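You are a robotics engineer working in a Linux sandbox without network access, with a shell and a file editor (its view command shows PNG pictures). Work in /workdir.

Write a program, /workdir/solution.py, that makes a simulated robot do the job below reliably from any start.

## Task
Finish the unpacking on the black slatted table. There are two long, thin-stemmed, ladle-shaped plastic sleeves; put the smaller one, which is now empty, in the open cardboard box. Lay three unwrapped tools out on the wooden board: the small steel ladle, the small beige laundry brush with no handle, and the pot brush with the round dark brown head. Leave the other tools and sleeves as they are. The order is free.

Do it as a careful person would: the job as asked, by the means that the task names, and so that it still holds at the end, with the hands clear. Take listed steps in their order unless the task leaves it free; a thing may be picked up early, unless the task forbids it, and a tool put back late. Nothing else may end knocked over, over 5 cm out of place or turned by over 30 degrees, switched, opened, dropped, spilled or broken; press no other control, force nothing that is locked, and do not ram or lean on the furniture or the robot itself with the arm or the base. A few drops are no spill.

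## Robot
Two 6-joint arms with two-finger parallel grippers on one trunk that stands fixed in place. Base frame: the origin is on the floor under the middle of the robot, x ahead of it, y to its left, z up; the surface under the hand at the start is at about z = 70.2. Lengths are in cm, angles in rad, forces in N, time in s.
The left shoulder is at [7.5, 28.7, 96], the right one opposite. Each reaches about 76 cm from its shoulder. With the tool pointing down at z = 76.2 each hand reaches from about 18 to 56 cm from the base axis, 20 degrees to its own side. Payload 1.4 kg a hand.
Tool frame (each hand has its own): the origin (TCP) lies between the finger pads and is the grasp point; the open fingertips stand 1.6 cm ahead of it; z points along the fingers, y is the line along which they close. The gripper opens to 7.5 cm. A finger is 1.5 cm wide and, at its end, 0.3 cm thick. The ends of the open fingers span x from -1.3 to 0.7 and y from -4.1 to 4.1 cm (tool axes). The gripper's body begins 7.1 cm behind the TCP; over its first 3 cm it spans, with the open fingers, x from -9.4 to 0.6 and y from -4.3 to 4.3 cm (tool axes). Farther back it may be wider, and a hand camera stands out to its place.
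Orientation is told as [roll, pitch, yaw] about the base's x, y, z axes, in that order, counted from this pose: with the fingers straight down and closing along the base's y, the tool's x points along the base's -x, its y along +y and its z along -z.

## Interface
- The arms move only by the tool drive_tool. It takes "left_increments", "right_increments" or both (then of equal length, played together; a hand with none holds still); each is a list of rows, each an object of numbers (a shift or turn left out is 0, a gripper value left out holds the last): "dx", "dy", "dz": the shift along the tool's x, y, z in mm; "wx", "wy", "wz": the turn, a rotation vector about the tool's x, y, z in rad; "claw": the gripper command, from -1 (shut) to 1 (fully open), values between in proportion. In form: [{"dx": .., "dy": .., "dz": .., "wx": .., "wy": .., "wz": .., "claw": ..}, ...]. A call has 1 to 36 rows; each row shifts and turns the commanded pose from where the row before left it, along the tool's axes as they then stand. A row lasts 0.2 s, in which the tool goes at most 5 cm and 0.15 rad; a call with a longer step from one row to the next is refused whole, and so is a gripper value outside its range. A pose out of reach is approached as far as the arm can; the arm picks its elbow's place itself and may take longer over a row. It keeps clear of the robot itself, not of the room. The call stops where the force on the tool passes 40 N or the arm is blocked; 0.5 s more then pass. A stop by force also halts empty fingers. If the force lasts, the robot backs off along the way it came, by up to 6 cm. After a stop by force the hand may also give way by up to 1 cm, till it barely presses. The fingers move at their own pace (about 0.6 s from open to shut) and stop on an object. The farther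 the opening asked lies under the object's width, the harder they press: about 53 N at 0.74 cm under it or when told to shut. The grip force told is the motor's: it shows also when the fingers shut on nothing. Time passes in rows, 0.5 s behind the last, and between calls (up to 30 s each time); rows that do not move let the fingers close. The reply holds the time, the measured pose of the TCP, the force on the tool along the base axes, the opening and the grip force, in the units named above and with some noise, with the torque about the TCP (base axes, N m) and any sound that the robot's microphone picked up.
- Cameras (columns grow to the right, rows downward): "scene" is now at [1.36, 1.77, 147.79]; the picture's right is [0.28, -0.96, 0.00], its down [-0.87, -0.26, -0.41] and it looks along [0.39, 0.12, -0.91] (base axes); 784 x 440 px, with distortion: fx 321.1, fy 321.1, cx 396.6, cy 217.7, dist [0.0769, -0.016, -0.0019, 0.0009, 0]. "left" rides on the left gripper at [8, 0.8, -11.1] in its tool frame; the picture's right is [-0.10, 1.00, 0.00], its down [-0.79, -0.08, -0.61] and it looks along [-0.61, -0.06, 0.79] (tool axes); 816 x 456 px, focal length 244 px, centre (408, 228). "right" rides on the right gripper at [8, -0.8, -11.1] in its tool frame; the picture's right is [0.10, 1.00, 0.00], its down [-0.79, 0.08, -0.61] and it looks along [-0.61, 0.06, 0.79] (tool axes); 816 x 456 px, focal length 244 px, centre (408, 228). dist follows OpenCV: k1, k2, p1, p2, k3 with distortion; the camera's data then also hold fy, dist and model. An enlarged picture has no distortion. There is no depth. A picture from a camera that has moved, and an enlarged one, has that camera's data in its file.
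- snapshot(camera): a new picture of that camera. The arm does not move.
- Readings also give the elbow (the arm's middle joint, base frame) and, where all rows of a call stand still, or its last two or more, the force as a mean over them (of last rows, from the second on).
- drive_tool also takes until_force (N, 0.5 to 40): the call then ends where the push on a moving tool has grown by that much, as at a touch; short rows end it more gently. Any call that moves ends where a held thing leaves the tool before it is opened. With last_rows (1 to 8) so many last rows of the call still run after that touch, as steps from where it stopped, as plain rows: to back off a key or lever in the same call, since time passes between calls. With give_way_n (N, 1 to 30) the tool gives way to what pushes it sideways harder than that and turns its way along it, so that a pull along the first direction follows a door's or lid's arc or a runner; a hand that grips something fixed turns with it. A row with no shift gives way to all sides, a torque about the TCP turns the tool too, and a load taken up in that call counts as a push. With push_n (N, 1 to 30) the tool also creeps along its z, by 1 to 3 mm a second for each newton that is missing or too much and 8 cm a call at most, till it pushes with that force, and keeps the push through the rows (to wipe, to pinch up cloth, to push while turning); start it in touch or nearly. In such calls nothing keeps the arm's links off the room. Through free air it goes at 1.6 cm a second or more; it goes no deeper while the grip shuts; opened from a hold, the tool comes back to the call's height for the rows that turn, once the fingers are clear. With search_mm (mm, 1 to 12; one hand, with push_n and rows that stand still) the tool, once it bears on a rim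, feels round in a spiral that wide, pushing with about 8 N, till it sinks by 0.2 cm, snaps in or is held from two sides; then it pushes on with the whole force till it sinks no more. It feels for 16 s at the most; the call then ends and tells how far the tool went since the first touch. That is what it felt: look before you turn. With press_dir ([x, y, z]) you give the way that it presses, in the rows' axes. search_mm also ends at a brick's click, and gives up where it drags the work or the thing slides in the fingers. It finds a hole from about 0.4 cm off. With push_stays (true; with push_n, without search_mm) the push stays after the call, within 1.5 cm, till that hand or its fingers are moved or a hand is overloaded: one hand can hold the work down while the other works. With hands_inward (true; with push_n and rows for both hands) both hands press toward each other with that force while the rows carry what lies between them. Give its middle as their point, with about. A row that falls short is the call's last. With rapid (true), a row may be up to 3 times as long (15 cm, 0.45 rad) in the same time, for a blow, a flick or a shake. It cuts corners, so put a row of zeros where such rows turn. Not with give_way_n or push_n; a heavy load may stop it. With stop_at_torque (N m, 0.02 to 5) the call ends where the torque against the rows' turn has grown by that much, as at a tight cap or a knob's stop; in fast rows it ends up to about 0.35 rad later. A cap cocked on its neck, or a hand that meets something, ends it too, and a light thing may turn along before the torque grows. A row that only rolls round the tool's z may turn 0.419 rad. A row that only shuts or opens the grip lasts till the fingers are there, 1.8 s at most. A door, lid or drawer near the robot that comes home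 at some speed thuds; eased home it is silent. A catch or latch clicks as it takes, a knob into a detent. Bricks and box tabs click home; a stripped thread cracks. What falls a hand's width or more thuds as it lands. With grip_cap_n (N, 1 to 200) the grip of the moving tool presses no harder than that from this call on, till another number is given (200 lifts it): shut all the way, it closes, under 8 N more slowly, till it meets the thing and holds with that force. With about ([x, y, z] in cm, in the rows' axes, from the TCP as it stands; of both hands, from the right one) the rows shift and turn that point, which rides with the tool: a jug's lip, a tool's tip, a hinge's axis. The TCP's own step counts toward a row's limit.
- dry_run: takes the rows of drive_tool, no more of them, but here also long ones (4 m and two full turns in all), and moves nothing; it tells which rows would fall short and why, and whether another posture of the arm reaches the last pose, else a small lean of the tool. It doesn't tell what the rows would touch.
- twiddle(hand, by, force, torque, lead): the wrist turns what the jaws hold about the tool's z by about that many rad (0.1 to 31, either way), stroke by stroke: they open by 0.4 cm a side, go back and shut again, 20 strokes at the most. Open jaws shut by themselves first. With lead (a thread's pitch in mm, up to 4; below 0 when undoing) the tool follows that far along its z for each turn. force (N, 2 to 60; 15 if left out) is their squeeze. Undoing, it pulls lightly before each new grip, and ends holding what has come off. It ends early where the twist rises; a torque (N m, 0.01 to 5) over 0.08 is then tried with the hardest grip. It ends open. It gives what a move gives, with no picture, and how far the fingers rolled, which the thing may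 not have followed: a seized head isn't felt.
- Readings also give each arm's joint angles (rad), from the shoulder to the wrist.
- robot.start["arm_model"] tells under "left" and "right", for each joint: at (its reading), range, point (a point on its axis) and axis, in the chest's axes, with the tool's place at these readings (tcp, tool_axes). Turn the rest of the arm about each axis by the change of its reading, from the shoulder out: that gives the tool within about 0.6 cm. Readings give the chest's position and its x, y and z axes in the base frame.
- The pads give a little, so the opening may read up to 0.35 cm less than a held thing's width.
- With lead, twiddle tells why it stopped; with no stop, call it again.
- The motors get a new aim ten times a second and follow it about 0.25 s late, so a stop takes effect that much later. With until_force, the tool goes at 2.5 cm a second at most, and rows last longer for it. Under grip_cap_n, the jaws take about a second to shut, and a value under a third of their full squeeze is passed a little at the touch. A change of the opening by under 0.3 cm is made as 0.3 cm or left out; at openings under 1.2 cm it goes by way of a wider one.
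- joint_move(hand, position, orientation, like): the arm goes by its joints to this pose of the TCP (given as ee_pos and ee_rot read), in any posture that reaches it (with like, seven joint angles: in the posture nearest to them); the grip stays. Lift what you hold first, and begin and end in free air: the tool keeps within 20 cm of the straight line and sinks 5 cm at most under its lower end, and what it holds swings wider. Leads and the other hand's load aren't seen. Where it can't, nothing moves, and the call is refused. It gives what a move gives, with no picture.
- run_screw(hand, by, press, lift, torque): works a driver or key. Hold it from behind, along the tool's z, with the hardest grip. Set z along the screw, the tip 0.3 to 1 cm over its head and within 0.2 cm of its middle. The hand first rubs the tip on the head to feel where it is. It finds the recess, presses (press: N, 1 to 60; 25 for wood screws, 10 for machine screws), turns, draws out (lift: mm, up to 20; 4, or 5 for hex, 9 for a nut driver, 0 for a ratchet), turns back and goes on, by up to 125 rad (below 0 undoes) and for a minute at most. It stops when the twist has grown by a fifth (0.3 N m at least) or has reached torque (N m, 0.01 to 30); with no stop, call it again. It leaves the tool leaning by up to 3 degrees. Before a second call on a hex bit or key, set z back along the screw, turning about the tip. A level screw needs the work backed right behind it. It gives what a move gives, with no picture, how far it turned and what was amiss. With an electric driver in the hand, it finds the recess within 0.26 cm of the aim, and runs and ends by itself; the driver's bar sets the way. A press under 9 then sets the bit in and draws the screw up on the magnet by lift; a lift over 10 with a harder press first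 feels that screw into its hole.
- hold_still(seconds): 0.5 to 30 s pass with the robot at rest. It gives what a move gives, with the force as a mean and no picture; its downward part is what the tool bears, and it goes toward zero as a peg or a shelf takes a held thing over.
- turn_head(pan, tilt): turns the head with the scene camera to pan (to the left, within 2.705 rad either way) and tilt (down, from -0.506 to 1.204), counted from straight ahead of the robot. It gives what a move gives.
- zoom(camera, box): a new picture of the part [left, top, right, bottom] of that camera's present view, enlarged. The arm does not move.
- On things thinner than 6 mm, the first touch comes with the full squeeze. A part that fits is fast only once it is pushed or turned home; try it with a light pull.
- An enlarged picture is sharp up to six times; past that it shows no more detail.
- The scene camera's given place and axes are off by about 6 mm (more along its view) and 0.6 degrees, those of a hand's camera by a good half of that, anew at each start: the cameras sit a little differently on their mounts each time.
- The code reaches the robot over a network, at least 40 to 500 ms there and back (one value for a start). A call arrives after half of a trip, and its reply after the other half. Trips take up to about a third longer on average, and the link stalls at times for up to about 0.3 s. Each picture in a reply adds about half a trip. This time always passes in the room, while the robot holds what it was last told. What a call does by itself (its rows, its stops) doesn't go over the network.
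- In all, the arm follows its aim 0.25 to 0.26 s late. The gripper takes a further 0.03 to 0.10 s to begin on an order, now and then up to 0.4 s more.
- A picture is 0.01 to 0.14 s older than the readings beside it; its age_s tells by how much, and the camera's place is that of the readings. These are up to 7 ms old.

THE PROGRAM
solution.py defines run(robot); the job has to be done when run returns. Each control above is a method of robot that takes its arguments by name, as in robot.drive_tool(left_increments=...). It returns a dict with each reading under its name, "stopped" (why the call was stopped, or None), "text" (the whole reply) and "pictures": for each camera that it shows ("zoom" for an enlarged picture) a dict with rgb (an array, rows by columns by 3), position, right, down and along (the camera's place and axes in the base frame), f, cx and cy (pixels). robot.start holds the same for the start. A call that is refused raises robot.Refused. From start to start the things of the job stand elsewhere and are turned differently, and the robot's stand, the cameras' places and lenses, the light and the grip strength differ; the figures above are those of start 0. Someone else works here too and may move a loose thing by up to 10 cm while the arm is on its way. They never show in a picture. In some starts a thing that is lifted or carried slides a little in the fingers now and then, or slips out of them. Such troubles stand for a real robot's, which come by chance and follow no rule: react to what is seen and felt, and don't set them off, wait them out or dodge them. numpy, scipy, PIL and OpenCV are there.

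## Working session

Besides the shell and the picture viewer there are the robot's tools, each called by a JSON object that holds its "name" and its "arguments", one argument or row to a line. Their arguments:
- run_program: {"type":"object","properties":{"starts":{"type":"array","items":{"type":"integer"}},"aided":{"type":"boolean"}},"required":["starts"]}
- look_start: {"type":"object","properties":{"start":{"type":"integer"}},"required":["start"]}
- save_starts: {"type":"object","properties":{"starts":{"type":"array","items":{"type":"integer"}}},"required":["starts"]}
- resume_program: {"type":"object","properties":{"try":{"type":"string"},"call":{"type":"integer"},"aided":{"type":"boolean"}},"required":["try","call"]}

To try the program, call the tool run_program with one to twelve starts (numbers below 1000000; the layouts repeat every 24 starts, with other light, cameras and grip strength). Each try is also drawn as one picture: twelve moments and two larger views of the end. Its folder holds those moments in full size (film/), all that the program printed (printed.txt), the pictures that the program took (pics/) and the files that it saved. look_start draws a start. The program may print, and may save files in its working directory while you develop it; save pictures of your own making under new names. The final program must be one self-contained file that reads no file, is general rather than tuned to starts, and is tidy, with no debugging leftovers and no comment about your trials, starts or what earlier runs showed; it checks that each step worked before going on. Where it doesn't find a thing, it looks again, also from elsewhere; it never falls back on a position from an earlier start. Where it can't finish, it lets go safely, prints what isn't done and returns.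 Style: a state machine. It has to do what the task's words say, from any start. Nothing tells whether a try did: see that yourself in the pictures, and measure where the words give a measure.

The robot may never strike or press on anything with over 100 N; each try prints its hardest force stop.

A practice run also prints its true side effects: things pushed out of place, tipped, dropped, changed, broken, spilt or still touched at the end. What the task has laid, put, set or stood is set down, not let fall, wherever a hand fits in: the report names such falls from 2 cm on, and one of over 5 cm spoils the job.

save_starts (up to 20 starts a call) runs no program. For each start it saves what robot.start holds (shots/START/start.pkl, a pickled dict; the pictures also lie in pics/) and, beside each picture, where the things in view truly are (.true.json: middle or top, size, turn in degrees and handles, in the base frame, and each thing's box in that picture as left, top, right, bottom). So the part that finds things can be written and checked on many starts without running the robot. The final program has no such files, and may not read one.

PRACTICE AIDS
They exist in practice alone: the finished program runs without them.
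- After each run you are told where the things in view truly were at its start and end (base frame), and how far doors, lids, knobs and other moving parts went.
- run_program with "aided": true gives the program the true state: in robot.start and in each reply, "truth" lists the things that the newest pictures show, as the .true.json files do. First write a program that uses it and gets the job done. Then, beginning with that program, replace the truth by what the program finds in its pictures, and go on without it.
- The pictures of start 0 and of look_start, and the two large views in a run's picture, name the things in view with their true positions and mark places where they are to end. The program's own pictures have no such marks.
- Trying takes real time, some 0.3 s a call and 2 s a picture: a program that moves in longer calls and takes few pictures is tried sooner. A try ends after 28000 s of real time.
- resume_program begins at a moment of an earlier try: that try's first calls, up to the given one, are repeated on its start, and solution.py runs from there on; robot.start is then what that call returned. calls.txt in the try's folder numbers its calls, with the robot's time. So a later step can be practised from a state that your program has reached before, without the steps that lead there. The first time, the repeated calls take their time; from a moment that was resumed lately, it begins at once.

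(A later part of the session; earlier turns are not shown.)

```bash
cd /workdir/dev; cat m1.py m2.py
```

```text
"""Finish the unpacking: the small sleeve goes in the box, three tools go on the board.

A state machine surveys the table, moves one thing, and surveys again until all is in place.
Lengths are in cm and angles in rad, in the robot's base frame. A "frame" is (position, axes).
"""
from collections import Counter, namedtuple
from itertools import islice, product, takewhile

import cv2
import numpy as np
from scipy.ndimage import map_coordinates
from scipy.optimize import least_squares
from scipy.spatial.distance import cdist
from scipy.spatial.transform import Rotation

# ------------------------------------------------------------------ geometry

TABLE = 70.2
BOARD = (12.0, 8.0, 2.2)      # half length, half width, height
BOX = (15.5, 9.5, 13.0)
BOARD_TOP, BOX_FLOOR = TABLE + BOARD[2], TABLE + 0.6
PLATE = (16.0, 42.0, 86.5)    # the plate that carries the arms: front edge, half width, top
UP = np.array([0.0, 0.0, 1.0])
FINGERS_DOWN = np.diag([-1.0, 1.0, -1.0])


def wrap(angle, period=2 * np.pi):
    return (angle + period / 2) % period - period / 2


def ramp(value, zero, one):
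    return np.clip((value - zero) / (one - zero), 0, 1)


def turn(vector):
    return cv2.Rodrigues(np.asarray(vector, float))[0]


def turn_between(axes, goal):
    """The rotation vector, along `axes`, that turns them into `goal`."""
    return Rotation.from_matrix(axes.T @ goal).as_rotvec()


def level(yaw):
    return np.array([np.cos(yaw), np.sin(yaw), 0.0])


def attitude(yaw, pitch):
    return turn([0, 0, yaw]) @ turn([0, -pitch, 0])


def tool_axes(heading, lean):
    """Fingers that close level and lean from straight down toward the heading."""
    return attitude(heading, lean) @ FINGERS_DOWN


def moved(frame, shift):
    return frame[0] + shift, frame[1]


class Pose(namedtuple('Pose', 'x y yaw z pitch roll', defaults=(TABLE, 0.0, 0.0))):
    """Where a thing lies: the middle of its underside and the way its long axis points."""

    @property
    def at(self):
        return np.array([self.x, self.y, self.z])

    @property
    def axes(self):
        return attitude(self.yaw, self.pitch) @ turn([self.roll, 0, 0])

    def outward(self, points):
        return self.at + np.asarray(points) @ self.axes.T

    def inward(self, points):
        return (np.asarray(points) - self.at) @ self.axes

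    def distance(self, other):
        return np.hypot(self.x - other.x, self.y - other.y)


def ride(frame, old, new):
    """Where a frame gets to if it stays fixed to a thing that goes from one pose to another."""
    return new.outward(old.inward(frame[0])), new.axes @ old.axes.T @ frame[1]


# ------------------------------------------------------------------ the things

def hoop(x, half_width, z, half_height):
    a = np.linspace(0, 2 * np.pi, 12, endpoint=False)
    return np.column_stack([np.full(12, x), half_width * np.cos(a), z + half_height * np.sin(a)])


def oval(x, z, half_length, half_width):
    a = np.linspace(0, 2 * np.pi, 28, endpoint=False)
    return np.column_stack([x + half_length * np.cos(a), half_width * np.sin(a), np.full(28, z)])


def oblong(z, half_length, half_width):
    return np.array([[i * half_length, j * half_width, z] for i, j in product((1, -1), repeat=2)])


def part(look, *outlines):
    return look, np.vstack(outlines)


def row_of_posts(start, end, radius, top):
    count = int(np.hypot(*np.subtract(end, start)) / 1.2) + 2
    return [(x, y, radius, top) for x, y in np.linspace(start, end, count)]


def fence(half_length, half_width, radius, top):
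    corners = oblong(0, half_length, half_width)[[0, 1, 3, 2, 0], :2]
    return sum((row_of_posts(a, b, radius, top) for a, b in zip(corners, corners[1:])), [])


# parts: convex pieces and how each looks; posts: the bulk as upright cylinders (x, y, radius, top);
# period: the turn after which it looks the same; cell: map resolution to search at;
# fill: how strongly its inside shows its look; sure: the least score of a real sighting.
Model = namedtuple('Model', 'parts posts period cell fill sure')
MODELS = {
    'board': Model(
        [part('wood', oblong(0.2, 12, 8), oblong(2.05, 12, 8))],
        fence(11, 7, 1, 2.2) + row_of_posts((-5, 0), (5, 0), 6.5, 2.2),
        np.pi, 0.8, 0.6, 0.55),
    'box': Model(
        [part('wood', oblong(0, 15.3, 9.3), oblong(13, 15.5, 9.5),
              oblong(4.2, 17.4, 9.3), oblong(4.2, 15.3, 11.35))],
        fence(15.3, 9.3, 0.4, 13) + fence(16, 10, 0.5, 10.5) + fence(16.8, 10.8, 0.6, 7),
        np.pi, 0.8, 0.7, 0.55),
    'cup': Model(
        [part('pale', oval(0, 11.2, 4.5, 4.5)),
         part('any', oval(0, 0, 3.1, 3.1), oval(0, 11.2, 4.5, 4.5))],
        [(0, 0, 4.5, 11.2)],
        0.1, 0.4, 0.8, 0.55),
    'sleeve': Model(
        [part('white', hoop(-11.4, 3.5, 1, 1), hoop(-6.3, 3.5, 1.5, 1.5), hoop(-3.8, 1.7, 0.9, 0.9)),
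         part('white', hoop(-3.8, 1.6, 0.8, 0.8), hoop(11.2, 1.6, 0.7, 0.7))],
        [(-7.7, 0, 3.8, 3.3)] + row_of_posts((-4, 0), (9.7, 0), 1.6, 1.6)
        + [(-10.4, y, 1, 3.3) for y in (-2.6, 2.6)],
        2 * np.pi, 0.4, 0.8, 0.6),
    'ladle': Model(
        [part('rings', oval(7.8, 2.4, 3.05, 3.05)),
         part('lines', hoop(5, 0.75, 2.2, 0.1), hoop(3, 0.55, 1.9, 0.1)),
         part('lines', hoop(3, 0.55, 1.9, 0.1), hoop(-9.3, 1, 0.3, 0.1), hoop(-10.8, 0.4, 0.15, 0.1))],
        [(7.8, 0, 3.05, 2.8)] + row_of_posts((4, 0), (-3, 0), 0.7, 2.2) + row_of_posts((-4, 0), (-9.9, 0), 1, 1.3),
        2 * np.pi, 0.28, None, 0.42),
    'laundry brush': Model(
        [part('pale', oval(0, 0.2, 4, 3.2), oval(0, 1, 4, 3.2), oval(0, 2.4, 3.8, 3))],
        [(x, 0, 3.15, 2.4) for x in (-0.9, 0.9)],
        np.pi, 0.4, 0.6, 0.63),
    'pot brush': Model(
        [part('pale', hoop(-8.75, 0.65, 1.6, 0.65), hoop(-8.5, 0.93, 1.6, 0.93), hoop(0.6, 0.88, 1.6, 0.88)),
         part('dark', *(oval(4.6, z, r, r) for z, r in ((0, 3), (0.8, 3.9), (2.3, 3.9), (3, 3))))],
        [(4.7, 0, 4, 3.3)] + row_of_posts((-7.8, 0), (0, 0), 0.95, 2.5),
        2 * np.pi, 0.4, 0.6, 0.45),
}

# places: where along it the fingers may close, best first; height: of the TCP over its underside;
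# lead: how far ahead of the TCP they bear on it; skews: by how much they may be off square;
# opening and release: finger gaps to take it and to let it go; force: the squeeze;
# widths: the gaps at which it is held; droop: how far its ends may hang.
Grip = namedtuple('Grip', 'places height lead skews opening release force widths droop')
GRIPS = {
    'laundry brush': Grip((0,), 2.0, 0.8, (0, -0.2, 0.2), 7.5, 7.5, 25, (5.6, 7.1), 1),
    'ladle': Grip((2.2, 0.5), 2.1, 0, (0,), 4.5, 2.7, 30, (0.6, 2.5), 1.5),
    'sleeve': Grip((-2, -0.8), 2.0, 0, (0,), 4.6, 4.6, 1.5, (0.1, 3.6), 7),
    'pot brush': Grip((-3.5, -4.8, -6.2), 1.8, 0, (0,), 3.9, 2.9, 40, (1.3, 2.5), 13),
}
TOOLS = ('laundry brush', 'ladle', 'pot brush')
PROPPED = dict(z=TABLE + 2.9, pitch=0.3)          # the pot brush with its head on another brush
ON_EDGE = dict(z=TABLE + 3.2, roll=np.pi / 2)     # the laundry brush, as it may land after a fall


def posts_of(name, pose):
    """A thing's bulk in the base frame, as rows of x, y, radius, top."""
    posts = np.array(MODELS[name].posts, float)
    tops = pose.outward(posts[:, [0, 1, 3]])
    return np.column_stack([tops[:, :2], posts[:, 2], tops[:, 2]])


def inset(name, pose, holder, size):
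    """How far a thing stays inside the outline of the board or box; below zero it sticks out."""
    posts = posts_of(name, pose)
    inside = np.subtract(size[:2], abs(holder.inward(posts[:, [0, 1, 3]])[:, :2]))
    return (inside.min(1) - posts[:, 2]).min()


def gap(posts, others):
    return (cdist(posts[:, :2], others[:, :2]) - posts[:, 2:3] - others[:, 2]).min()


# ------------------------------------------------------------------ vision

OUTLINE_POINTS = 120


def project(picture, points):
    offset = np.asarray(points, float) - picture['position']
    depth = offset @ picture['along']
    depth = np.where(depth > 0.5, depth, np.nan)
    x, y = offset @ picture['right'] / depth, offset @ picture['down'] / depth
    if picture.get('dist') is not None:
        r2 = x * x + y * y
        gain = 1 + picture['dist'][0] * r2 + picture['dist'][1] * r2 * r2
        x, y = x * gain, y * gain
    pixels = [picture['cx'] + picture['f'] * x, picture['cy'] + picture.get('fy', picture['f']) * y]
    return np.nan_to_num(np.stack(pixels, -1), nan=-1e4)


def flatten(eye, points, z):
    """Where the sight lines through the points meet the level z."""
    drop = np.maximum(eye[2] - points[..., 2:], 1)
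    return eye[:2] + (points[..., :2] - eye[:2]) * (eye[2] - z) / drop


def reposed(picture, pivot, rotation, shift):
    """The same picture with its camera turned about a pivot and shifted."""
    camera = {key: rotation @ picture[key] for key in ('right', 'down', 'along')}
    return {**picture, **camera, 'position': pivot + rotation @ (picture['position'] - pivot) + shift}


def blotted(picture, points, radius):
    """The same picture with balls about these points marked as not to be looked at."""
    clear = picture['clear'].copy()
    sizes = picture['f'] * radius / np.linalg.norm(points - picture['position'], axis=1)
    for pixel, size in zip(np.round(project(picture, points)).astype(int).tolist(), sizes):
        cv2.circle(clear, pixel, int(size) + 1, 0, -1)
    return {**picture, 'clear': clear}


def colour_cast(rgb):
    """The camera's tint, from the dark greys that fill most of any view."""
    pixels = rgb[::4, ::4].reshape(-1, 3).astype(np.float32)
    value = pixels.mean(1)
    grey = (value > 15) & (value < 60) & (np.ptp(pixels, axis=1) < 0.35 * value)
    return np.median(pixels[grey] / value[grey, None], 0) if grey.sum() > 50 else np.ones(3, np.float32)


def looks(rgb):
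    """How much each pixel looks like each material, from 0 to 1."""
    red, green, blue = np.moveaxis(rgb, -1, 0)
    value = rgb.mean(-1)
    warm = (red - blue) / (red + blue + 6)
    brown = ramp(abs(2 * green - red - blue) / (red + blue + 6), 0.24, 0.14)
    plain = ramp(warm, 0.24, 0.15)
    bright = ramp(np.log(value + 8), np.log(28), np.log(170))
    return {'wood': ramp(warm, 0.08, 0.26) * brown,
            'dark': ramp(warm, 0.15, 0.33) * brown * ramp(value, 85, 55),
            'white': ramp(value, 70, 170) * plain,
            'pale': bright * plain,
            'any': bright}


def slope(image, blur):
    """The gradient as complex numbers, about 1 long at a step from 0 to 1."""
    image = cv2.GaussianBlur(image.astype(np.float32), (0, 0), blur)
    return (cv2.Scharr(image, -1, 1, 0) + 1j * cv2.Scharr(image, -1, 0, 1)) * np.float32(blur / 12.8)


def fill_hull(image, points, value):
    cv2.fillConvexPoly(image, cv2.convexHull(np.round(points).astype(np.int32)), value)


class Map:
    """Pictures from one viewpoint, laid flat on the level z; columns run along x, rows along y."""

    FAINTEST = {'rings': 0.1, 'lines': 0.035}    # steel has no colour of its own, only edges

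    def __init__(self, pictures, low, high, z, cell):
        self.low, self.z, self.cell, self.eye = np.asarray(low, float), z, cell, pictures[0]['position']
        self.size = tuple(int(n) for n in np.ceil((high - self.low) / cell))
        xs, ys = (self.low[k] + (np.arange(2 * self.size[k]) - 0.5) * cell / 2 for k in (0, 1))
        grid = np.stack(np.broadcast_arrays(xs[None], ys[:, None], z), -1)
        self.fine = np.zeros(grid.shape, np.float32)
        seen = np.zeros(grid.shape[:2], bool)
        for picture in pictures:
            pixels = project(picture, grid).astype(np.float32)
            shown = cv2.remap(picture['clear'], pixels, None, cv2.INTER_LINEAR) == 255
            self.fine[shown] = cv2.remap(picture['rgb'], pixels, None, cv2.INTER_LINEAR)[shown] / picture['cast']
            seen |= shown
        if self.eye[2] > PLATE[2]:
            seen &= (abs(flatten(self.eye, grid, PLATE[2])) > np.add(PLATE[:2], 0.5)).any(-1)
        self.seen = cv2.erode(seen[::2, ::2].astype(np.float32), np.ones((3, 3)))
        self.rgb = self.shrink(self.fine)
        self.looks = looks(self.rgb)

    def shrink(self, image):
        return cv2.resize(image, self.size, interpolation=cv2.INTER_AREA)

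    def cells(self, points):
        return (flatten(self.eye, points, self.z) - self.low) / self.cell

    def edges(self, look, blur):
        """Edge directions at even strength; doubled in angle where either side may be the brighter."""
        if look in self.looks:
            step = slope(self.looks[look], blur)
            return step * self.seen / np.hypot(abs(step), 0.12)
        step = slope(np.log(self.fine.max(-1) + 12), 0.6) ** 2
        real, imaginary, energy = (cv2.GaussianBlur(self.shrink(k), (0, 0), 0.6 * blur)
                                   for k in (step.real, step.imag, abs(step)))
        return (real + 1j * imaginary) * self.seen / (energy + self.FAINTEST[look] ** 2)

    def sheen(self, bright):
        """Glare on the table: steeply viewed grey cells that the largest dark stretch fades into."""
        value = np.log(cv2.medianBlur(self.rgb.max(-1), 5) + 10)
        smooth = cv2.morphologyEx(value, cv2.MORPH_GRADIENT, np.ones((3, 3))) < 0.25
        offsets = np.moveaxis(np.indices(value.shape)[::-1], 0, -1) * self.cell + self.low - self.eye[:2]
        steep = np.linalg.norm(offsets, axis=-1) < 0.6 * (self.eye[2] - self.z)
        smooth &= steep & (self.seen > 0) & (self.looks['wood'] < 0.2)
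        patches = cv2.connectedComponents(np.uint8(smooth), connectivity=4)[1]
        return patches == np.bincount(patches[smooth & ~bright], minlength=1).argmax()

    def stencils(self, name, pose):
        """The thing's silhouette for each of its looks, and the cell in them that marks its place."""
        outlines = [(look, self.cells(pose.outward(points))) for look, points in MODELS[name].parts]
        origin = np.round((pose.at[:2] - self.low) / self.cell)
        every = np.vstack([outline for _, outline in outlines] + [origin])
        corner = np.floor(every.min(0)) - 5
        size = tuple(int(n) for n in np.ceil(every.max(0)) + 5 - corner)
        masks = {look: np.zeros((4 * size[1], 4 * size[0]), np.float32) for look, _ in outlines}
        for look, outline in outlines:
            fill_hull(masks[look], (outline - corner) * 4 + 1.5, 1.0)
        masks = {look: cv2.resize(mask, size, interpolation=cv2.INTER_AREA) for look, mask in masks.items()}
        return masks, tuple(int(n) for n in origin - corner)

    def likeness(self, name, pose, edges, blur):
        """How well the silhouette fits with the thing shifted to each cell, from 0 to 1."""
        masks, anchor = self.stencils(name, pose)

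        def overlap(image, stencil):
            return cv2.filter2D(image, -1, stencil, anchor=anchor, borderType=cv2.BORDER_CONSTANT)

        score = 1
        for look, mask in masks.items():
            if look == 'rings':
                mask = ramp(cv2.distanceTransform(np.uint8(mask > 0.3), cv2.DIST_L2, 5) * self.cell, 0, 1.3)
            rim = slope(mask, blur)
            length = abs(rim)
            if look in self.looks:
                shown = np.maximum(overlap(self.seen, mask), 0.5 * mask.sum())
                score = score * ramp(overlap(self.looks[look] * self.seen, mask) / shown, 0, MODELS[name].fill)
            else:
                rim = rim * rim / (length + 1e-6)
            fit = overlap(edges[look].real, rim.real) + overlap(edges[look].imag, rim.imag)
            shown = np.maximum(overlap(self.seen, length), (0.45 if look == 'lines' else 0.7) * length.sum())
            score = score * np.maximum(fit, 0) / shown
        return score ** (1 / len(masks))

    def match(self, name, guess, yaws, reach, count=1, blur=1.0):
        """The best fitting poses within reach of a guess, as (score, pose)."""
        edges = {look: self.edges(look, blur) for look, _ in MODELS[name].parts}
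        scores = np.array([self.likeness(name, guess._replace(yaw=yaw), edges, blur) for yaw in yaws])
        origin = np.round((guess.at[:2] - self.low) / self.cell)
        dy, dx = (np.indices(scores.shape[1:]) - origin[::-1, None, None]) * self.cell
        best = np.where(np.hypot(dx, dy) <= reach, scores.max(0), -1)
        found = []
        for _ in range(count):
            k = np.unravel_index(best.argmax(), best.shape)
            yaw = wrap(yaws[scores[:, k[0], k[1]].argmax()])
            found.append((float(best[k]), guess._replace(x=guess.x + dx[k], y=guess.y + dy[k], yaw=yaw)))
            best[np.hypot(dx - dx[k], dy - dy[k]) < 4] = -1
        return found


def corners_of(name):
    return np.vstack([points for _, points in MODELS[name].parts])


def map_around(pictures, name, pose, margin, cell):
    points = pose.outward(corners_of(name))
    z = points[:, 2].mean()
    outline = np.vstack([flatten(pictures[0]['position'], points, z), pose.at[:2]])
    low, high = np.maximum(outline.min(0), pose.at[:2] - 35), np.minimum(outline.max(0), pose.at[:2] + 35)
    return Map(pictures, low - margin, high + margin, z, cell)


def refine(pictures, name, pose):
    """The best fit close to a pose, as (score, pose)."""
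    scale = 1.5 if name in ('board', 'box') else 1
    spread = {'laundry brush': 3, 'cup': 0}.get(name, 1)
    for cell, reach, blur, turns in ((0.25, 2.5, 1, range(-12, 13, 3)), (0.1, 0.6, 1.5, range(-3, 4))):
        view = map_around(pictures, name, pose, reach + 3, cell * scale)
        yaws = np.unique(pose.yaw + np.radians(turns) * spread)
        score, pose = view.match(name, pose, yaws, reach, blur=blur)[0]
    return score, pose


def hunt(pictures, name, guess, reach):
    """The likeliest poses, turned any way, within reach of a guess."""
    model = MODELS[name]
    view = map_around(pictures, name, guess, reach + 8, model.cell)
    yaws = np.arange(0, model.period, 0.35 if name == 'laundry brush' else 0.105)
    return [pose for _, pose in view.match(name, guess, yaws, reach, count=4)]


def white_in_box(pictures, box):
    """The area of white that shows in the box's mouth: the soft sleeve, however it has folded."""
    rim = box.outward(oblong(BOX[2], BOX[0] - 0.5, BOX[1] - 0.5))
    if pictures[0]['position'][2] < rim[0, 2] + 10:
        return 0.0
    view = Map(pictures, rim[:, :2].min(0), rim[:, :2].max(0), rim[0, 2], 0.3)
    mouth = np.zeros_like(view.seen)
    fill_hull(mouth, view.cells(rim), 1.0)
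    colours = view.rgb[view.seen * mouth > 0]
    if not len(colours):
        return 0.0
    (red, _, blue), value = colours.T, colours.mean(1)
    return ((red - blue < 0.08 * (red + blue + 6)) & (value > 1.3 * np.median(value))).sum() * view.cell ** 2


def sample(image, pixels):
    return map_coordinates(image, [pixels[..., 1], pixels[..., 0]], order=1)


def warmth(picture):
    rgb = cv2.GaussianBlur(picture['rgb'] / picture['cast'], (0, 0), 0.7)
    return (rgb[..., 0] - rgb[..., 2]) / 60


def outline_edges(picture, name, pose, search):
    """Points on a thing's outline (in its own frame), the pixels within `search` of each where it
    really ends, and the outline's normals there."""
    found = []
    for look, corners in MODELS[name].parts:
        outline = project(picture, pose.outward(corners)).astype(np.float32)
        order = cv2.convexHull(outline, returnPoints=False)[:, 0]
        order = np.r_[order, order[0]]
        along = np.r_[0, np.cumsum(np.linalg.norm(np.diff(outline[order], axis=0), axis=1))]
        even = np.linspace(0, along[-1], OUTLINE_POINTS, endpoint=False)
        points = np.column_stack([np.interp(even, along, column) for column in corners[order].T])
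        pixels = project(picture, pose.outward(points))
        normals = (np.roll(pixels, -1, 0) - np.roll(pixels, 1, 0)) @ [[0, -1], [1, 0]]
        normals /= np.linalg.norm(normals, axis=1, keepdims=True) + 1e-9
        lines = pixels[:, None] + np.arange(-search, search + 0.1, 0.25)[:, None] * normals[:, None]
        image = warmth(picture) if look == 'wood' else cv2.GaussianBlur(
            looks(cv2.blur(picture['rgb'] / picture['cast'], (3, 3)))[look], (0, 0), 0.8)
        fall = -np.gradient(sample(image, lines), axis=1)
        good = sample(picture['clear'], lines).all(1) & (fall.max(1) > 0.02)
        found.append((points[good], lines[np.arange(len(lines)), fall.argmax(1)][good], normals[good]))
    return [np.vstack(column) for column in zip(*found)]


def edge_offsets(picture, pose, edges):
    points, pixels, normals = edges
    return ((project(picture, pose.outward(points)) - pixels) * normals).sum(1)


def edge_misfits(picture, pose, edges, search):
    """How far the outline lies from the edges found, with strays counting for little."""
    off = edge_offsets(picture, pose, edges)
    return np.sign(off) * search / 12 * np.sqrt(np.log1p((4 * off / search) ** 2))


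def fit_in_space(picture, name, pose):
    """Fit a thing's height and tilt as well as its place to one picture from close by; None if it won't fit."""
    expected, spread = np.array(pose[:5]), np.array([2, 2, 0.1, 0.8, 0.06])
    for search in (24, 16, 16, 10, 10, 6, 4):
        edges = outline_edges(picture, name, pose, search)
        pose = Pose(*least_squares(lambda values: np.r_[edge_misfits(picture, Pose(*values), edges, search),
                                                        (values - expected) / spread], pose[:5], x_scale=spread).x)
    met = abs(edge_offsets(picture, pose, outline_edges(picture, name, pose, 8))) < 3
    return pose if met.sum() > 0.45 * OUTLINE_POINTS * len(MODELS[name].parts) else None


def swing_of_pot_brush(picture, pose, place):
    """By what angle the brush has swung down about the fingers, and where along it they now hold it."""
    red, _, blue = np.moveaxis(cv2.blur(picture['rgb'] / picture['cast'], (5, 5)), -1, 0)
    coir = ((ramp((red - blue) / (red + blue + 6), 0.24, 0.36) - 0.35) * (picture['clear'] > 0))[::2, ::2]
    pivot, head = pose.outward([place, 0, 1.6]), MODELS['pot brush'].parts[1][1]

    def fit(option):
        angle, held_at = option
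        mask = np.zeros(coir.shape, np.float32)
        points = pivot + (head - [held_at, 0, 1.6]) @ attitude(pose.yaw, pose.pitch - angle).T
        fill_hull(mask, project(picture, points) / 2, 1.0)
        return (mask * coir).sum()

    best = max(product(np.arange(0.6, 2.6, 0.07), np.arange(place, -8.6, -0.6)), key=fit)
    return best if fit(best) > 300 else (0.0, place)


def midway_of_fingers(picture, frame, opening):
    """How far to the side the middle between the fingertips shows against wood; 0 if it doesn't."""
    ys = np.arange(0, opening / 2 + 1, 0.02)
    ends = []
    for side in (1, -1):
        line = frame[0] + np.column_stack([0 * ys - 0.6, side * ys, 0 * ys + 1.6]) @ frame[1].T
        profile = sample(warmth(picture), project(picture, line))
        wood = np.median(profile[ys < opening / 2 - 0.8])
        ends.append(ys[np.argmax(profile < wood / 2)] if wood > 0.2 else 0)
    return (ends[0] - ends[1]) / 2 if abs(sum(ends) - opening) < 0.8 else 0.0
```

```bash
cd /workdir/dev; cat m3.py m4.py
```

```text
# ------------------------------------------------------------------ the robot

FREE_PACE, LADEN_PACE, FINE_PACE, CREEP_PACE = 3.2, 1.5, 0.8, 0.04    # cm a row


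class Interrupted(Exception):
    """A move was stopped, or a step turned out not to have worked."""


class Arm:
    """One arm: its kinematics, the offset between its readings and its real hand, and its moves.

    Joint frames (`read`, `aim`, `forward`) are in the robot's own reckoning; all others are real.
    """

    LINKS = (26.4, 25.22, 7.39)
    STRAIGHT = 0.2403                           # the elbow's reading with the arm stretched
    TCP = np.array([4.4, 0.0, 16.65])           # from the wrist, in tool axes
    LOW = np.array([-2.45, -1.45, 0.38, -1.45, -1.4, -1.97])
    HIGH = np.array([2.45, 1.95, 2.95, 1.45, 1.4, 1.97])

    def __init__(self, robot, hand):
        self.robot, self.hand = robot, hand
        self.side = 1 if hand == 'left' else -1
        self.shoulder = np.array([6.0, 30.0 * self.side, 96.0])
        self.twist = np.zeros(3)                # how the hand is really turned, in the wrist's axes
        self.shift = np.array([0, 0, -0.35])    # and how it is really shifted
        self.mount = 0.0                        # how far sideways its camera really sits
        self.top_pace = FREE_PACE
        self.adrift = False                     # whether `aim` may differ from what the motors are told
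        self.jammed = False                     # whether its last stop was by force
        self.note(robot.start)
        self.aim = self.read

    def note(self, reply):
        rotation = Rotation.from_euler('xyz', reply[self.hand + '_ee_rot']).as_matrix()
        self.read = np.array(reply[self.hand + '_ee_pos'], float), rotation @ FINGERS_DOWN
        self.opening, self.squeeze = reply[self.hand + '_opening'], reply[self.hand + '_finger_force']

    # -- kinematics

    def knuckles(self, joints):
        """The places of the shoulder, the elbow and the wrist's two joints."""
        out = level(joints[0])
        tilts = np.cumsum(joints[1:4]) - [0, self.STRAIGHT, 0]
        links = [n * (np.sin(t) * out + np.cos(t) * UP) for n, t in zip(self.LINKS, tilts)]
        return np.cumsum([self.shoulder + 2 * out] + links, axis=0)

    def forward(self, joints):
        swing, shoulder, elbow, wrist, sideways, roll = joints
        axes = (turn([0, 0, swing]) @ turn([0, shoulder + elbow + wrist, 0])
                @ turn([-sideways, 0, 0]) @ turn([0, 0, roll]))
        return self.knuckles(joints)[-1] + axes @ self.TCP, axes

    def inverse(self, frame):
        """The joints for a frame, the elbow stretched at most, and the reach that is to spare."""
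        upper, fore, last = self.LINKS
        wrist = frame[0] - frame[1] @ self.TCP - self.shoulder
        swing = np.arctan2(wrist[1], wrist[0])
        axes = turn([0, 0, -swing]) @ frame[1]
        tilt = np.arctan2(axes[0, 2], axes[2, 2]) % (2 * np.pi)
        sideways = np.arcsin(np.clip(axes[1, 2], -1, 1))
        out, up = np.hypot(*wrist[:2]) - 2 - last * np.sin(tilt), wrist[2] - last * np.cos(tilt)
        span = np.hypot(out, up)
        cosine = (span ** 2 - upper ** 2 - fore ** 2) / (2 * upper * fore)
        bend = np.arccos(np.clip(cosine, -1, np.cos(self.LOW[2] - self.STRAIGHT)))
        shoulder = np.arctan2(out, up) - np.arctan2(fore * np.sin(bend), upper + fore * np.cos(bend))
        elbow = bend + self.STRAIGHT
        roll = np.arctan2(axes[1, 0], axes[1, 1])
        return np.array([swing, shoulder, elbow, tilt - shoulder - elbow, sideways, roll]), upper + fore - span

    def nearest(self, frame):
        return np.clip(self.inverse(frame)[0], self.LOW, self.HIGH)

    def skew(self, frame, twist):
        return turn(turn([0, 0, -self.inverse(frame)[0][5]]) @ twist)

    def real(self, frame):
        return frame[0] + self.shift, frame[1] @ self.skew(frame, self.twist)

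    def reckoned(self, frame):
        return frame[0] - self.shift, frame[1] @ self.skew(frame, -self.twist)

    @property
    def frame(self):
        return self.real(self.read)

    def ease(self, frame):
        """How comfortably the hand reaches a frame: 1 with room to spare, 0 at a limit."""
        joints, spare = self.inverse(self.reckoned(frame))
        leeway = np.minimum(self.HIGH - joints, joints - self.LOW)
        leeway[2] = self.HIGH[2] - joints[2]
        return min(1.0, spare / 2.0, leeway.min() / 0.2)

    def stance(self, swing):
        """The joints with the hand held high over the table."""
        return np.array([swing, 0, 1.7, 1.1, 0, 0])

    # -- moves

    def drive(self, rows, **options):
        for k in range(0, len(rows), 36):
            reply = self.robot.drive_tool(**{self.hand + '_increments': rows[k:k + 36]}, **options)
            self.note(reply)
            short = 'out of reach' in reply['text']
            if short or reply['stopped']:
                self.aim = self.read
                self.adrift |= short
                self.jammed = bool(reply['stopped']) and 'left the tool' not in reply['stopped']
                if self.jammed or 'claw' not in rows[0]:
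                    raise Interrupted(reply['stopped'] or 'the arm fell short')

    def follow(self, path, pace=FREE_PACE):
        """Go through a list of joint positions at about `pace` cm a row."""
        path = np.array([self.nearest(self.aim)] + list(path))
        frames = [self.forward(joints) for joints in path]
        lengths = [max(np.linalg.norm(b[0] - a[0]), 30 * np.linalg.norm(turn_between(a[1], b[1])), 20 * step)
                   for a, b, step in zip(frames, frames[1:], abs(np.diff(path, axis=0)).max(1))]
        along = np.cumsum([0] + lengths)
        count = int(along[-1] / min(pace, self.top_pace) * 1.2) + 1
        even = np.arange(1, count + 1) / count
        rows = []
        for s in along[-1] * (even - 0.2 * np.sin(2 * np.pi * even) / (2 * np.pi)):
            goal = self.forward([np.interp(s, along, column) for column in path.T])
            step = [*self.aim[1].T @ (goal[0] - self.aim[0]) * 10, *turn_between(self.aim[1], goal[1])]
            rows.append(dict(zip(('dx', 'dy', 'dz', 'wx', 'wy', 'wz'), map(float, step))))
            self.aim = goal
        self.drive(rows)

    def line(self, start, shift, rotation=(0, 0, 0)):
        """The joints along a straight move from a joint frame, as far as the arm reaches."""
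        count = int(max(np.linalg.norm(shift), 15 * np.linalg.norm(rotation))) + 1
        return [self.nearest((start[0] + np.multiply(shift, s), turn(np.multiply(rotation, s)) @ start[1]))
                for s in np.arange(1, count + 1) / count]

    def nudge(self, shift, rotation=(0, 0, 0)):
        self.follow(self.line(self.aim, shift, rotation), FINE_PACE)

    def settle(self, goal, tries=3, within=0.15):
        """Bring the hand to a nearby frame, making up for the joints' give but never bearing down hard."""
        wanted = self.reckoned(goal)[0]
        for _ in range(tries):
            position, axes = self.frame
            shift, rotation = goal[0] - position, axes @ turn_between(axes, goal[1])
            if max(np.linalg.norm(shift), 8 * np.linalg.norm(rotation)) < within:
                break
            deepest = max(0.5, wanted[2] - self.read[0][2] + 2.2)
            aim = np.clip(self.aim[0] + shift, wanted - [1.2, 1.2, deepest], wanted + [1.2, 1.2, 3])
            if np.linalg.norm(aim - self.aim[0]) < 0.05 < np.linalg.norm(shift) - within:
                break
            self.nudge(aim - self.aim[0], rotation)

    def press_on(self, goal):
        """Come down to about this frame, till the hand lags enough to bear lightly on what is there."""
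        self.settle(moved(goal, 1.2 * UP))
        height = self.frame[0][2]
        for pressed in np.arange(1, 8) * 0.6:
            self.nudge(-0.6 * UP)
            if pressed - (height - self.frame[0][2]) > 1.2 and self.frame[0][2] < goal[0][2] + 0.7:
                break

    def relax(self):
        """Stop bearing on whatever the hand has come down on."""
        lag = self.read[0] - self.aim[0]
        if lag[2] > 1:
            self.nudge(lag * (1 - 0.8 / lag[2]))

    def open(self, width):
        self.drive([{'claw': float(np.clip(width / 3.75 - 1, -1, 1))}])

    def shut(self, force):
        self.drive([{'claw': -1.0}] * 3, grip_cap_n=force)

    def pinch(self, force):
        """Close on a film by position, since a capped grip first meets thin things with its full squeeze."""
        for width in (0.19, 0.16, 0.0):
            self.drive([{'claw': width / 3.75 - 1}] * 3, grip_cap_n=200)
            if self.squeeze >= force:
                break

    def stand(self, swing):
        """Go to a stance by the robot's own planner, which knows its body and leaves the aim exact."""
        goal = self.forward(self.stance(swing))
        orientation = Rotation.from_matrix(goal[1] @ FINGERS_DOWN).as_euler('xyz')
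        self.note(self.robot.joint_move(hand=self.hand, position=goal[0].tolist(), orientation=orientation.tolist()))
        self.aim, self.adrift = goal, False

    # -- camera

    def raw_picture(self):
        picture = camera_picture(self.robot.snapshot(camera=self.hand), self.hand)
        picture['cast'] = colour_cast(picture['rgb'])
        half = self.opening / 2
        body = [(x, y, z) for x in (0.6, -4) for y in (-5.5, 5.5) for z in (-6.6, -12)]
        fingers = [[(0.5, s * half, 1.7), (0.5, s * (half + 0.5), 1.7), (-1.4, s * (half - 0.2), 1.7),
                    (0.7, s * (half + 3.2), -6.2), (0.7, s * (half - 0.2), -7), (-6, s * (half - 0.2), -6)]
                   for s in (1, -1)]
        for piece in [body] + fingers:
            fill_hull(picture['clear'], project(picture, self.read[0] + np.array(piece) @ self.read[1].T), 0)
        return picture

    def corrected(self, picture, read):
        position, axes = self.real(read)
        return reposed(picture, read[0], axes @ read[1].T, position - read[0] + self.mount * axes[:, 1])

    def picture(self):
        return self.corrected(self.raw_picture(), self.read)

    def blot_out(self, picture):
        """Mark where this arm stands in the way in a picture from the head."""
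        position, axes = self.frame
        hand = position + np.array([[-4, 0, -9], [-0.5, 0, 0], [8, 0, -11]]) @ axes.T
        points = np.vstack([self.knuckles(self.nearest(self.read)), hand])
        cube = np.array(list(product((-1, 1), repeat=3)))
        for a, b, half in ((0, 1, 4.5), (1, 2, 4.5), (2, 3, 4.2), (3, 4, 4.5), (4, 5, 3.2), (4, 6, 1.5)):
            fill_hull(picture['clear'], project(picture, np.vstack(points[[a, b], None] + half * cube)), 0)


def camera_picture(reply, key):
    picture = dict(reply['pictures'][key])
    picture.update({k: np.array(picture[k], float) for k in ('position', 'right', 'down', 'along')})
    picture['clear'] = np.full(picture['rgb'].shape[:2], 255, np.uint8)
    return picture


class Head:
    """The scene camera and the offset of its mount."""

    TILT = 1.0

    def __init__(self, robot):
        self.robot = robot
        self.offset = np.zeros(6)    # shift and turn, along the picture's right, down and view
        self.pan = self.wide = None

    def face(self, pan):
        self.pan = float(pan)
        self.robot.turn_head(pan=self.pan, tilt=self.TILT)

    def raw_overview(self):
        self.wide = camera_picture(self.robot.snapshot(camera='scene'), 'scene')
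        self.wide['cast'] = colour_cast(self.wide['rgb'])
        return self.wide

    def raw_close_up(self, point):
        size = np.array(self.wide['rgb'].shape[1::-1])
        box = size * 0.88 * self.wide['f'] / size[0]
        corner = np.clip(project(self.wide, point) - box / 2, 0, size - box)
        reply = self.robot.zoom(camera='scene', box=[int(n) for n in (*corner, *corner + box)])
        return {**camera_picture(reply, 'zoom'), 'cast': self.wide['cast']}

    def corrected(self, picture):
        axes = np.column_stack([self.wide[k] for k in ('right', 'down', 'along')])
        return reposed(picture, picture['position'], turn(axes @ self.offset[3:]), axes @ self.offset[:3])

    def close_up(self, point):
        return self.corrected(self.raw_close_up(point))

    def pictures(self):
        """The whole view, and the reachable part of it enlarged."""
        overview = self.corrected(self.raw_overview())
        tiles = [turn([0, 0, self.pan]) @ [x, y, TABLE] for x in (70, 36) for y in (23, -19)]
        return [overview] + [self.close_up(point) for point in tiles]


def calibrate(head, arms, poses, shots):
    """Find the offsets of the head camera and the hands that make all their pictures agree.

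    `poses` holds the board and the box; each shot is (owner, name, raw picture, arm reading, pose
    as first seen in it). Returns the poses that go with the offsets.
    """
    spread = np.r_[0.35, 0.35, 0.7, [0.007] * 3, np.tile([0.3, 0.3, 0.3, 0.05, 0.05, 0.05], 2), [30.0] * 6]
    start = np.r_[np.zeros(6), np.tile([0, 0, -0.35, 0, 0, 0], 2), np.ravel([p[:3] for p in poses.values()])]

    def adopt(values):
        head.offset = values[:6]
        for arm, own in zip(arms, values[6:18].reshape(2, 6)):
            arm.shift, arm.twist = own[:3], own[3:]
        pictures = [head.corrected(picture) if owner is head else owner.corrected(picture, read)
                    for owner, _, picture, read, _ in shots]
        return pictures, {name: Pose(*place) for name, place in zip(poses, values[18:].reshape(2, 3))}

    def misfits(values, edges):
        pictures, places = adopt(values)
        off = [edge_misfits(picture, places[shot[1]], own, search) for picture, shot, own in zip(pictures, shots, edges)]
        return np.concatenate(off + [(values - start) / spread])

    values = start
    for search in (18, 10, 5, 3):
        pictures, places = adopt(values)
        edges = [outline_edges(picture, name, first if values is start else places[name], search)
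                 for picture, (_, name, _, _, first) in zip(pictures, shots)]
        values = least_squares(misfits, values, args=(edges,), x_scale=np.minimum(spread, 0.3)).x
    return adopt(values)[1]


# ------------------------------------------------------------------ what is where

class World:
    """The poses of the known things, and a map of everything else on the table."""

    ROBOT = np.array(row_of_posts((PLATE[0] - 1, -41), (PLATE[0] - 1, 41), 1, PLATE[2] + 0.5)
                     + [(0, y, 15, PLATE[2] + 0.5) for y in (-27, -14, 0, 14, 27)]
                     + [(6, y, 6.5, 125) for y in (-30, 30)] + [(0, 0, 6, 160)], float)

    def __init__(self):
        self.poses = {}
        self.laid = set()    # the things that the robot has laid down flat
        self.fallen = set()  # the tools that have slipped from the hand and are yet to be laid down
        self.clutter = np.zeros((0, 4))
        self.not_sleeve = None    # once the sleeve may be crumpled: the clutter as it was before
        self.table = self.bare = None
< truncated lines 313-429 >
..., 1:2] + turned.imag], -1)


# ------------------------------------------------------------------ planning

# A hold: the arm, where along the thing it grips, its heading from the thing's axis, and its lean.
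Hold = namedtuple('Hold', 'arm place heading lean')
Plan = namedtuple('Plan', 'merit name hold target drag', defaults=(None,))
LEANS = np.radians([-20, -10, 0, 10, 20, 28, 35, 41, 46, 50, 54])
FEASIBLE = 0.1

# Ways to draw the flat brush over the table: the pads press on its top, or, where the hand has to
# lean too far for them to bear, the fingers hook over its far rim, `beyond` its middle.
Drag = namedtuple('Drag', 'beyond height opening leans flaw')
DRAGS = (Drag(0.0, 4.1, 3.2, np.radians([20, 28, 35]), 0.0),
         Drag(3.4, 3.0, 5.2, np.radians([41, 46, 50, 54]), 0.1),
         Drag(2.6, 3.5, 5.4, np.radians([54, 58]), 0.4))
STROKE_OPENING = 1.4


def hold_frame(name, pose, hold, drag=None):
    heading = pose.yaw + hold.heading
    ahead = (drag.beyond - 1.2 * np.sin(hold.lean)) if drag else -GRIPS[name].lead * np.sin(hold.lean)
    position = pose.outward([hold.place, 0, (drag or GRIPS[name]).height]) + ahead * level(heading)
    return position, tool_axes(heading, hold.lean)


def drag_frames(name, pose, spot, hold, drag):
    """The hand along a drag; it rights itself as it comes nearer."""
    leans = np.linspace(hold.lean, min(hold.lean, DRAGS[0].leans[-1]), 6)
    for place, lean in zip(np.linspace(pose, spot, 6), leans):
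        yield hold_frame(name, Pose(*place), hold._replace(lean=lean), drag)


def hand_pucks(frame, opening):
    """The hand as upright cylinders: rows of x, y, radius, bottom, and the clearance wanted."""
    half = opening / 2
    pair = [(0.3, half + 0.1, 1.2, 0.45, 1), (-0.9, half + 0.1, 1.2, 0.45, 1),
            (-0.5, half + 0.3, -2, 1, 1.5), (-2.2, half + 0.3, -2, 1, 1.5),
            (-1, half + 1, -5.5, 1.7, 2), (-4.5, half + 1, -5.5, 1.7, 2),
            (-1.6, 3.2, -9, 2.3, 2.5), (-7.2, 3.2, -9, 2.3, 2.5)]
    single = [(-4.4, 0, -14, 4, 3), (-4.4, 0, -21, 4.5, 3), (-9, 0, -19, 3.5, 3),
              (3.5, 0, -11.1, 1, 3), (8, 0, -11.1, 1.8, 3)]
    balls = np.array([(x, s * y, z, r, want) for x, y, z, r, want in pair for s in (1, -1)] + single)
    centres = frame[0] + balls[:, :3] @ frame[1].T
    bottoms = centres[:, 2] - balls[:, 3]
    bottoms[:4] += 0.8    # the fingertips are meant to come close to what a thing lies on
    return np.column_stack([centres[:, :2], balls[:, 3], bottoms, balls[:, 4]])


def load_pucks(name, pose):
    posts = np.array(MODELS[name].posts, float)
    bottoms = pose.outward(posts[:, :3] * [1, 1, 0])
    return np.column_stack([bottoms[:, :2], posts[:, 2], bottoms[:, 2] - GRIPS[name].droop,
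                            np.full(len(posts), 3)])


def room(pucks, posts):
    """The least clearance, as a share of what is wanted; heights are known twice as well as places."""
    near = posts[np.hypot(*(posts[:, :2] - pucks[0, :2]).T) < 26 + posts[:, 2]]
    beside = cdist(pucks[:, :2], near[:, :2]) - pucks[:, 2:3] - near[:, 2]
    clearance = np.maximum(beside, 2 * (pucks[:, 3:4] - near[:, 3])).min(1, initial=99)
    return (np.minimum(clearance, 2 * (pucks[:, 3] - TABLE)) / pucks[:, 4]).min()


class Planner:
    """Chooses how to move one thing in the world as it now stands; `daring` gives up some margin."""

    def __init__(self, world, arms, name, daring=0.0):
        self.world, self.arms, self.name, self.daring = world, arms, name, daring
        self.grip = GRIPS[name]
        self.posts = world.obstacles(without=name, clutter_height=2.2)
        self.targets = self.places_in_box() if name == 'sleeve' else self.places_on_board()

    def comfort(self, arm, frame, opening):
        ease = arm.ease(frame) + self.daring
        return min(ease, room(hand_pucks(frame, opening), self.posts) + 2 * self.daring) if ease > 0 else ease

    def holds(self, pose):
        """The feasible ways to take the thing, as (comfort, flaw, hold), best first."""
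        found, own = [], posts_of(self.name, pose)
        for arm, place, skew, flip, lean in product(self.arms, self.grip.places, self.grip.skews, (0, np.pi), LEANS):
            hold = Hold(arm, place, skew + flip, lean)
            frame = hold_frame(self.name, pose, hold)
            comfort = self.comfort(arm, frame, self.grip.opening)
            if comfort > FEASIBLE and room(hand_pucks(frame, 0)[-2:], own) > FEASIBLE:
                flaw = 0.1 * self.grip.places.index(place) + 1.5 * abs(skew) + 0.25 * abs(lean - 0.15)
                found.append((comfort, flaw, hold))
        return sorted(found, key=lambda option: option[1] - option[0])

    def pair_up(self, pose, holds, targets):
        """The best plan from some holds and some (worth, target), or None."""
        best = None
        for (comfort, flaw, hold), (worth, target) in product(holds, targets):
            if best and comfort - flaw + worth <= best.merit:
                continue
            frame = ride(hold_frame(self.name, pose, hold), pose, target)
            least = min(comfort, self.comfort(hold.arm, frame, self.grip.release - 0.5))
            if least > FEASIBLE and (not best or least - flaw + worth > best.merit):
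                best = Plan(least - flaw + worth, self.name, hold, target)
        return best

    def places_in_box(self):
        box, found = self.world.poses['box'], []
        for x, y, skew, flip in product((0, -1.5, 1.5, -2.8, 2.8), (0, -2, 2), (0, -0.25, 0.25), (0, np.pi)):
            target = Pose(*box.outward([x, y, 0])[:2], box.yaw + skew + flip, BOX_FLOOR)
            spare = inset(self.name, target, box, BOX)
            if spare > 1.2:
                found += [(0.1 * (min(spare, 3.5) - 3.5) - 0.3 * abs(pitch), target._replace(pitch=pitch))
                          for pitch in (0, -0.2, 0.2, -0.4, 0.4)]
        return sorted(found, key=lambda option: -option[0])

    def places_on_board(self):
        """Places for this tool that leave the most room for all three, by many random climbs at once."""
        board, poses = self.world.poses['board'], self.world.poses
        rng, count = np.random.default_rng(0), 160
        places, strides = {}, {}
        for name in TOOLS:
            yaw = poses[name].yaw - board.yaw if name in poses else 0.0
            if name != self.name and self.world.in_place(name):
                places[name], strides[name] = np.tile([*board.inward(poses[name].at)[:2], yaw], (count, 1)), 0
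            elif name == 'laundry brush':
                places[name], strides[name] = rng.uniform(-1, 1, (count, 3)) * [8, 4, np.pi], [1, 1, 0]
            else:
                along = [0, 0, np.round(wrap(yaw) / np.pi) * np.pi]
                places[name], strides[name] = rng.uniform(-1, 1, (count, 3)) * [2, 5, 0.3] + along, [1, 1, 0.08]
        posts = {name: np.array(MODELS[name].posts) for name in TOOLS}

        def slack(places):
            discs = {name: spread_out(posts[name], places[name]) for name in TOOLS}
            gaps = [((BOARD[:2] - abs(discs[name])).min(-1) - posts[name][:, 2]).min(-1) + 0.3 for name in TOOLS]
            for a, b in zip(TOOLS, TOOLS[1:] + TOOLS[:1]):
                apart = np.linalg.norm(discs[a][:, :, None] - discs[b][:, None], axis=-1)
                gaps.append((apart - posts[a][:, 2:3] - posts[b][:, 2]).min((1, 2)))
            return -np.log(np.exp(-3 * np.array(gaps)).sum(0)) / 3

        value = slack(places)
        for stride in np.geomspace(1.5, 0.08, 250):
            tried = {name: places[name] + stride * rng.normal(size=(count, 3)) * strides[name] for name in TOOLS}
            new = slack(tried)
            for name in TOOLS:
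                places[name][new > value] = tried[name][new > value]
            value = np.maximum(value, new)
        return [(0.7 * (value[k] - value.max()),
                 Pose(*board.outward([*places[self.name][k, :2], 0])[:2],
                      board.yaw + places[self.name][k, 2], BOARD_TOP))
                for k in np.argsort(-value)[:80] if value[k] > value.max() - 1.2]

    def direct(self, pose):
        return self.pair_up(pose, self.holds(pose)[:24], self.targets)

    def bare_spots(self, yaws, cost):
        """Poses on bare table, cheapest first; cost takes rows of x, y, yaw."""
        places = np.array(list(product(range(10, 75, 2), range(-75, 76, 2), yaws)), float)
        spare = self.world.elbow_room(self.name, places)
        places, spare = places[spare > 1.5], spare[spare > 1.5]
        costs = cost(places) - 0.2 * np.minimum(spare, 4)
        return [(-costs[k], Pose(*places[k])) for k in np.argsort(costs)]

    def first_that_helps(self, plans):
        """Of plans that end on the table, an early one from which the thing can go straight to its place."""
        pairs = ((plan, self.direct(plan.target)) for plan in islice(filter(None, plans), 40))
        helpful = islice((pair for pair in pairs if pair[1]), 6)
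        return max(helpful, key=lambda pair: pair[0].merit + pair[1].merit, default=(None,))[0]

    def relay(self, pose, holds):
        """Put the thing down where it can be taken anew, by the other hand if need be."""
        home = self.world.poses['box' if self.name == 'sleeve' else 'board']
        spots = self.bare_spots(np.arange(0, 2 * np.pi, np.pi / 12),
                                lambda p: 0.01 * np.hypot(p[:, 0] - home.x, p[:, 1] - home.y)
                                + 0.3 * abs(wrap(p[:, 2] - home.yaw, np.pi)))
        plans = (self.pair_up(pose, holds[:6], [spot]) for spot in spots[:1500] if spot[1].distance(pose) > 3)
        return self.first_that_helps(plan for plan in plans if plan and plan.merit - spots[0][0] > -0.3)

    def drag_to(self, pose, spot):
        path = np.linspace(pose[:3], spot[:3], 6)
        spare = self.world.elbow_room(self.name, path)
        if spare[1:].min() < min(1.0, spare[0]):
            return None
        best, midway = None, Pose(*path[2])
        for arm, slant, drag in product(self.arms, (0, -0.35, 0.35), DRAGS):
            heading = np.arctan2(*(midway.at - arm.shoulder)[1::-1]) + slant
            straight_back = spot.yaw == pose.yaw and (pose.at - spot.at) @ level(heading) > 0.85 * pose.distance(spot)
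            if drag.beyond and not straight_back:
                continue
            for hold in (Hold(arm, 0, heading - midway.yaw, lean) for lean in drag.leans):
                frames = drag_frames(self.name, pose, spot, hold, drag)
                comforts = list(takewhile(lambda comfort: comfort > 0.3,
                                          (self.comfort(arm, frame, drag.opening) for frame in frames)))
                if len(comforts) == len(path):
                    merit = min(comforts) - 0.2 * (abs(slant) + hold.lean) - drag.flaw
                    if not best or merit > best.merit:
                        best = Plan(merit, self.name, hold, spot, drag)
        return best

    def drag(self, pose):
        """Draw the flat brush under the fingertips to where they can get round it."""
        spots = self.bare_spots(pose.yaw + np.array([0, -0.35, 0.35, -0.7, 0.7]),
                                lambda p: 0.04 * np.hypot(p[:, 0] - pose.x, p[:, 1] - pose.y)
                                + 0.3 * abs(p[:, 2] - pose.yaw))
        handy = (spot for _, spot in spots[:1500] if spot.distance(pose) > 3 and any(
            arm.ease(moved(hold_frame(self.name, spot, Hold(arm, 0, flip, lean)), 2 * level(spot.yaw + flip))) == 1
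            for arm, flip, lean in product(self.arms, (0, np.pi), LEANS[2:7:2])))
        return self.first_that_helps(self.drag_to(pose, spot) for spot in handy)

    def stroke(self, pose):
        """For a brush on its edge: (merit, arm, start, end) of a stroke that tips it toward bare table."""
        middle, options = pose.outward([0, 0, 1.2]), []
        for way in (level(pose.yaw + np.pi / 2), level(pose.yaw - np.pi / 2)):
            spare = self.world.elbow_room(self.name, np.array([[*(middle + 4.4 * way)[:2], pose.yaw]]))[0]
            for arm, slant, lean in product(self.arms, (0, -0.35, 0.35, -0.7, 0.7), LEANS[2:]):
                outward = middle - arm.shoulder
                axes = tool_axes(np.arctan2(outward[1], outward[0]) + slant, lean)
                start, end = ((middle + along * way + up * UP, axes) for along, up in ((-3.5, 4.6), (1.8, 3.0)))
                comfort = min(self.comfort(arm, frame, STROKE_OPENING) for frame in (start, end))
                if comfort > FEASIBLE:
                    merit = comfort + 0.2 * (min(spare, 2) - lean - abs(slant)) - 0.005 * way @ outward
                    options.append((merit, arm, start, end))
        return max(options, key=lambda option: option[0], default=None)

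    def plan(self):
        pose = self.world.poses[self.name]
        holds = self.holds(pose)
        direct = self.pair_up(pose, holds[:24], self.targets)
        if self.name == 'laundry brush' and pose.z == TABLE and not (direct and direct.merit > 0.25):
            return self.drag(pose) or direct or self.relay(pose, holds)
        return direct or self.relay(pose, holds)


def out_from_under_plate(pucks):
    """The shortest level shift that takes the pucks clear of the plate that carries the arms."""
    depths = np.add(PLATE[:2], 3) + pucks[:, 2:3] - abs(pucks[:, :2])
    ahead, aside = depths[(depths > 0).all(1)].max(0, initial=0)
    return np.array([ahead, 0, 0] if ahead <= aside else [0, aside * np.sign(pucks[0, 1]), 0])


def route(world, arm, goal, load=None):
    """Joints up, across and down to a frame, as low as clears everything; load is (name, pose, frame)."""
    posts = world.obstacles(without=load and load[0], clutter_height=6)
    goal, best = arm.reckoned(goal), None

    def carried(frame):
        name, pose, taken = load
        pucks = load_pucks(name, pose)
        pucks[:, [0, 1, 3]] = frame[0] + (pucks[:, [0, 1, 3]] - taken[0]) @ taken[1] @ frame[1].T
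        return pucks

    def clearance(joints):
        frame = arm.real(arm.forward(joints))
        pucks = np.vstack([hand_pucks(frame, arm.opening) - [0, 0, 0, 1, 0]] + ([carried(frame)] if load else []))
        pucks[:, 4] = 4.5
        return room(pucks, posts)

    start, lead = arm.aim, []
    if load and start[0][2] < PLATE[2] and (way_out := out_from_under_plate(carried(arm.real(start)))).any():
        lifted = moved(start, UP * max(0, TABLE + 7 - start[0][2]))
        lead = arm.line(start, lifted[0] - start[0]) + arm.line(lifted, way_out)
        start = moved(lifted, way_out)
    for height in range(78, 101, 2):
        rise = arm.line(start, UP * max(0, height - start[0][2]))
        fall = arm.line(goal, UP * max(0, height - goal[0][2]))[::-1] + [arm.nearest(goal)]
        across = list(np.linspace(rise[-1], fall[0], 25))
        least = min(map(clearance, across))
        if not best or least > best[0]:
            best = least, lead + rise + across + fall
        if least >= 1:
            break
    return best[1]
```

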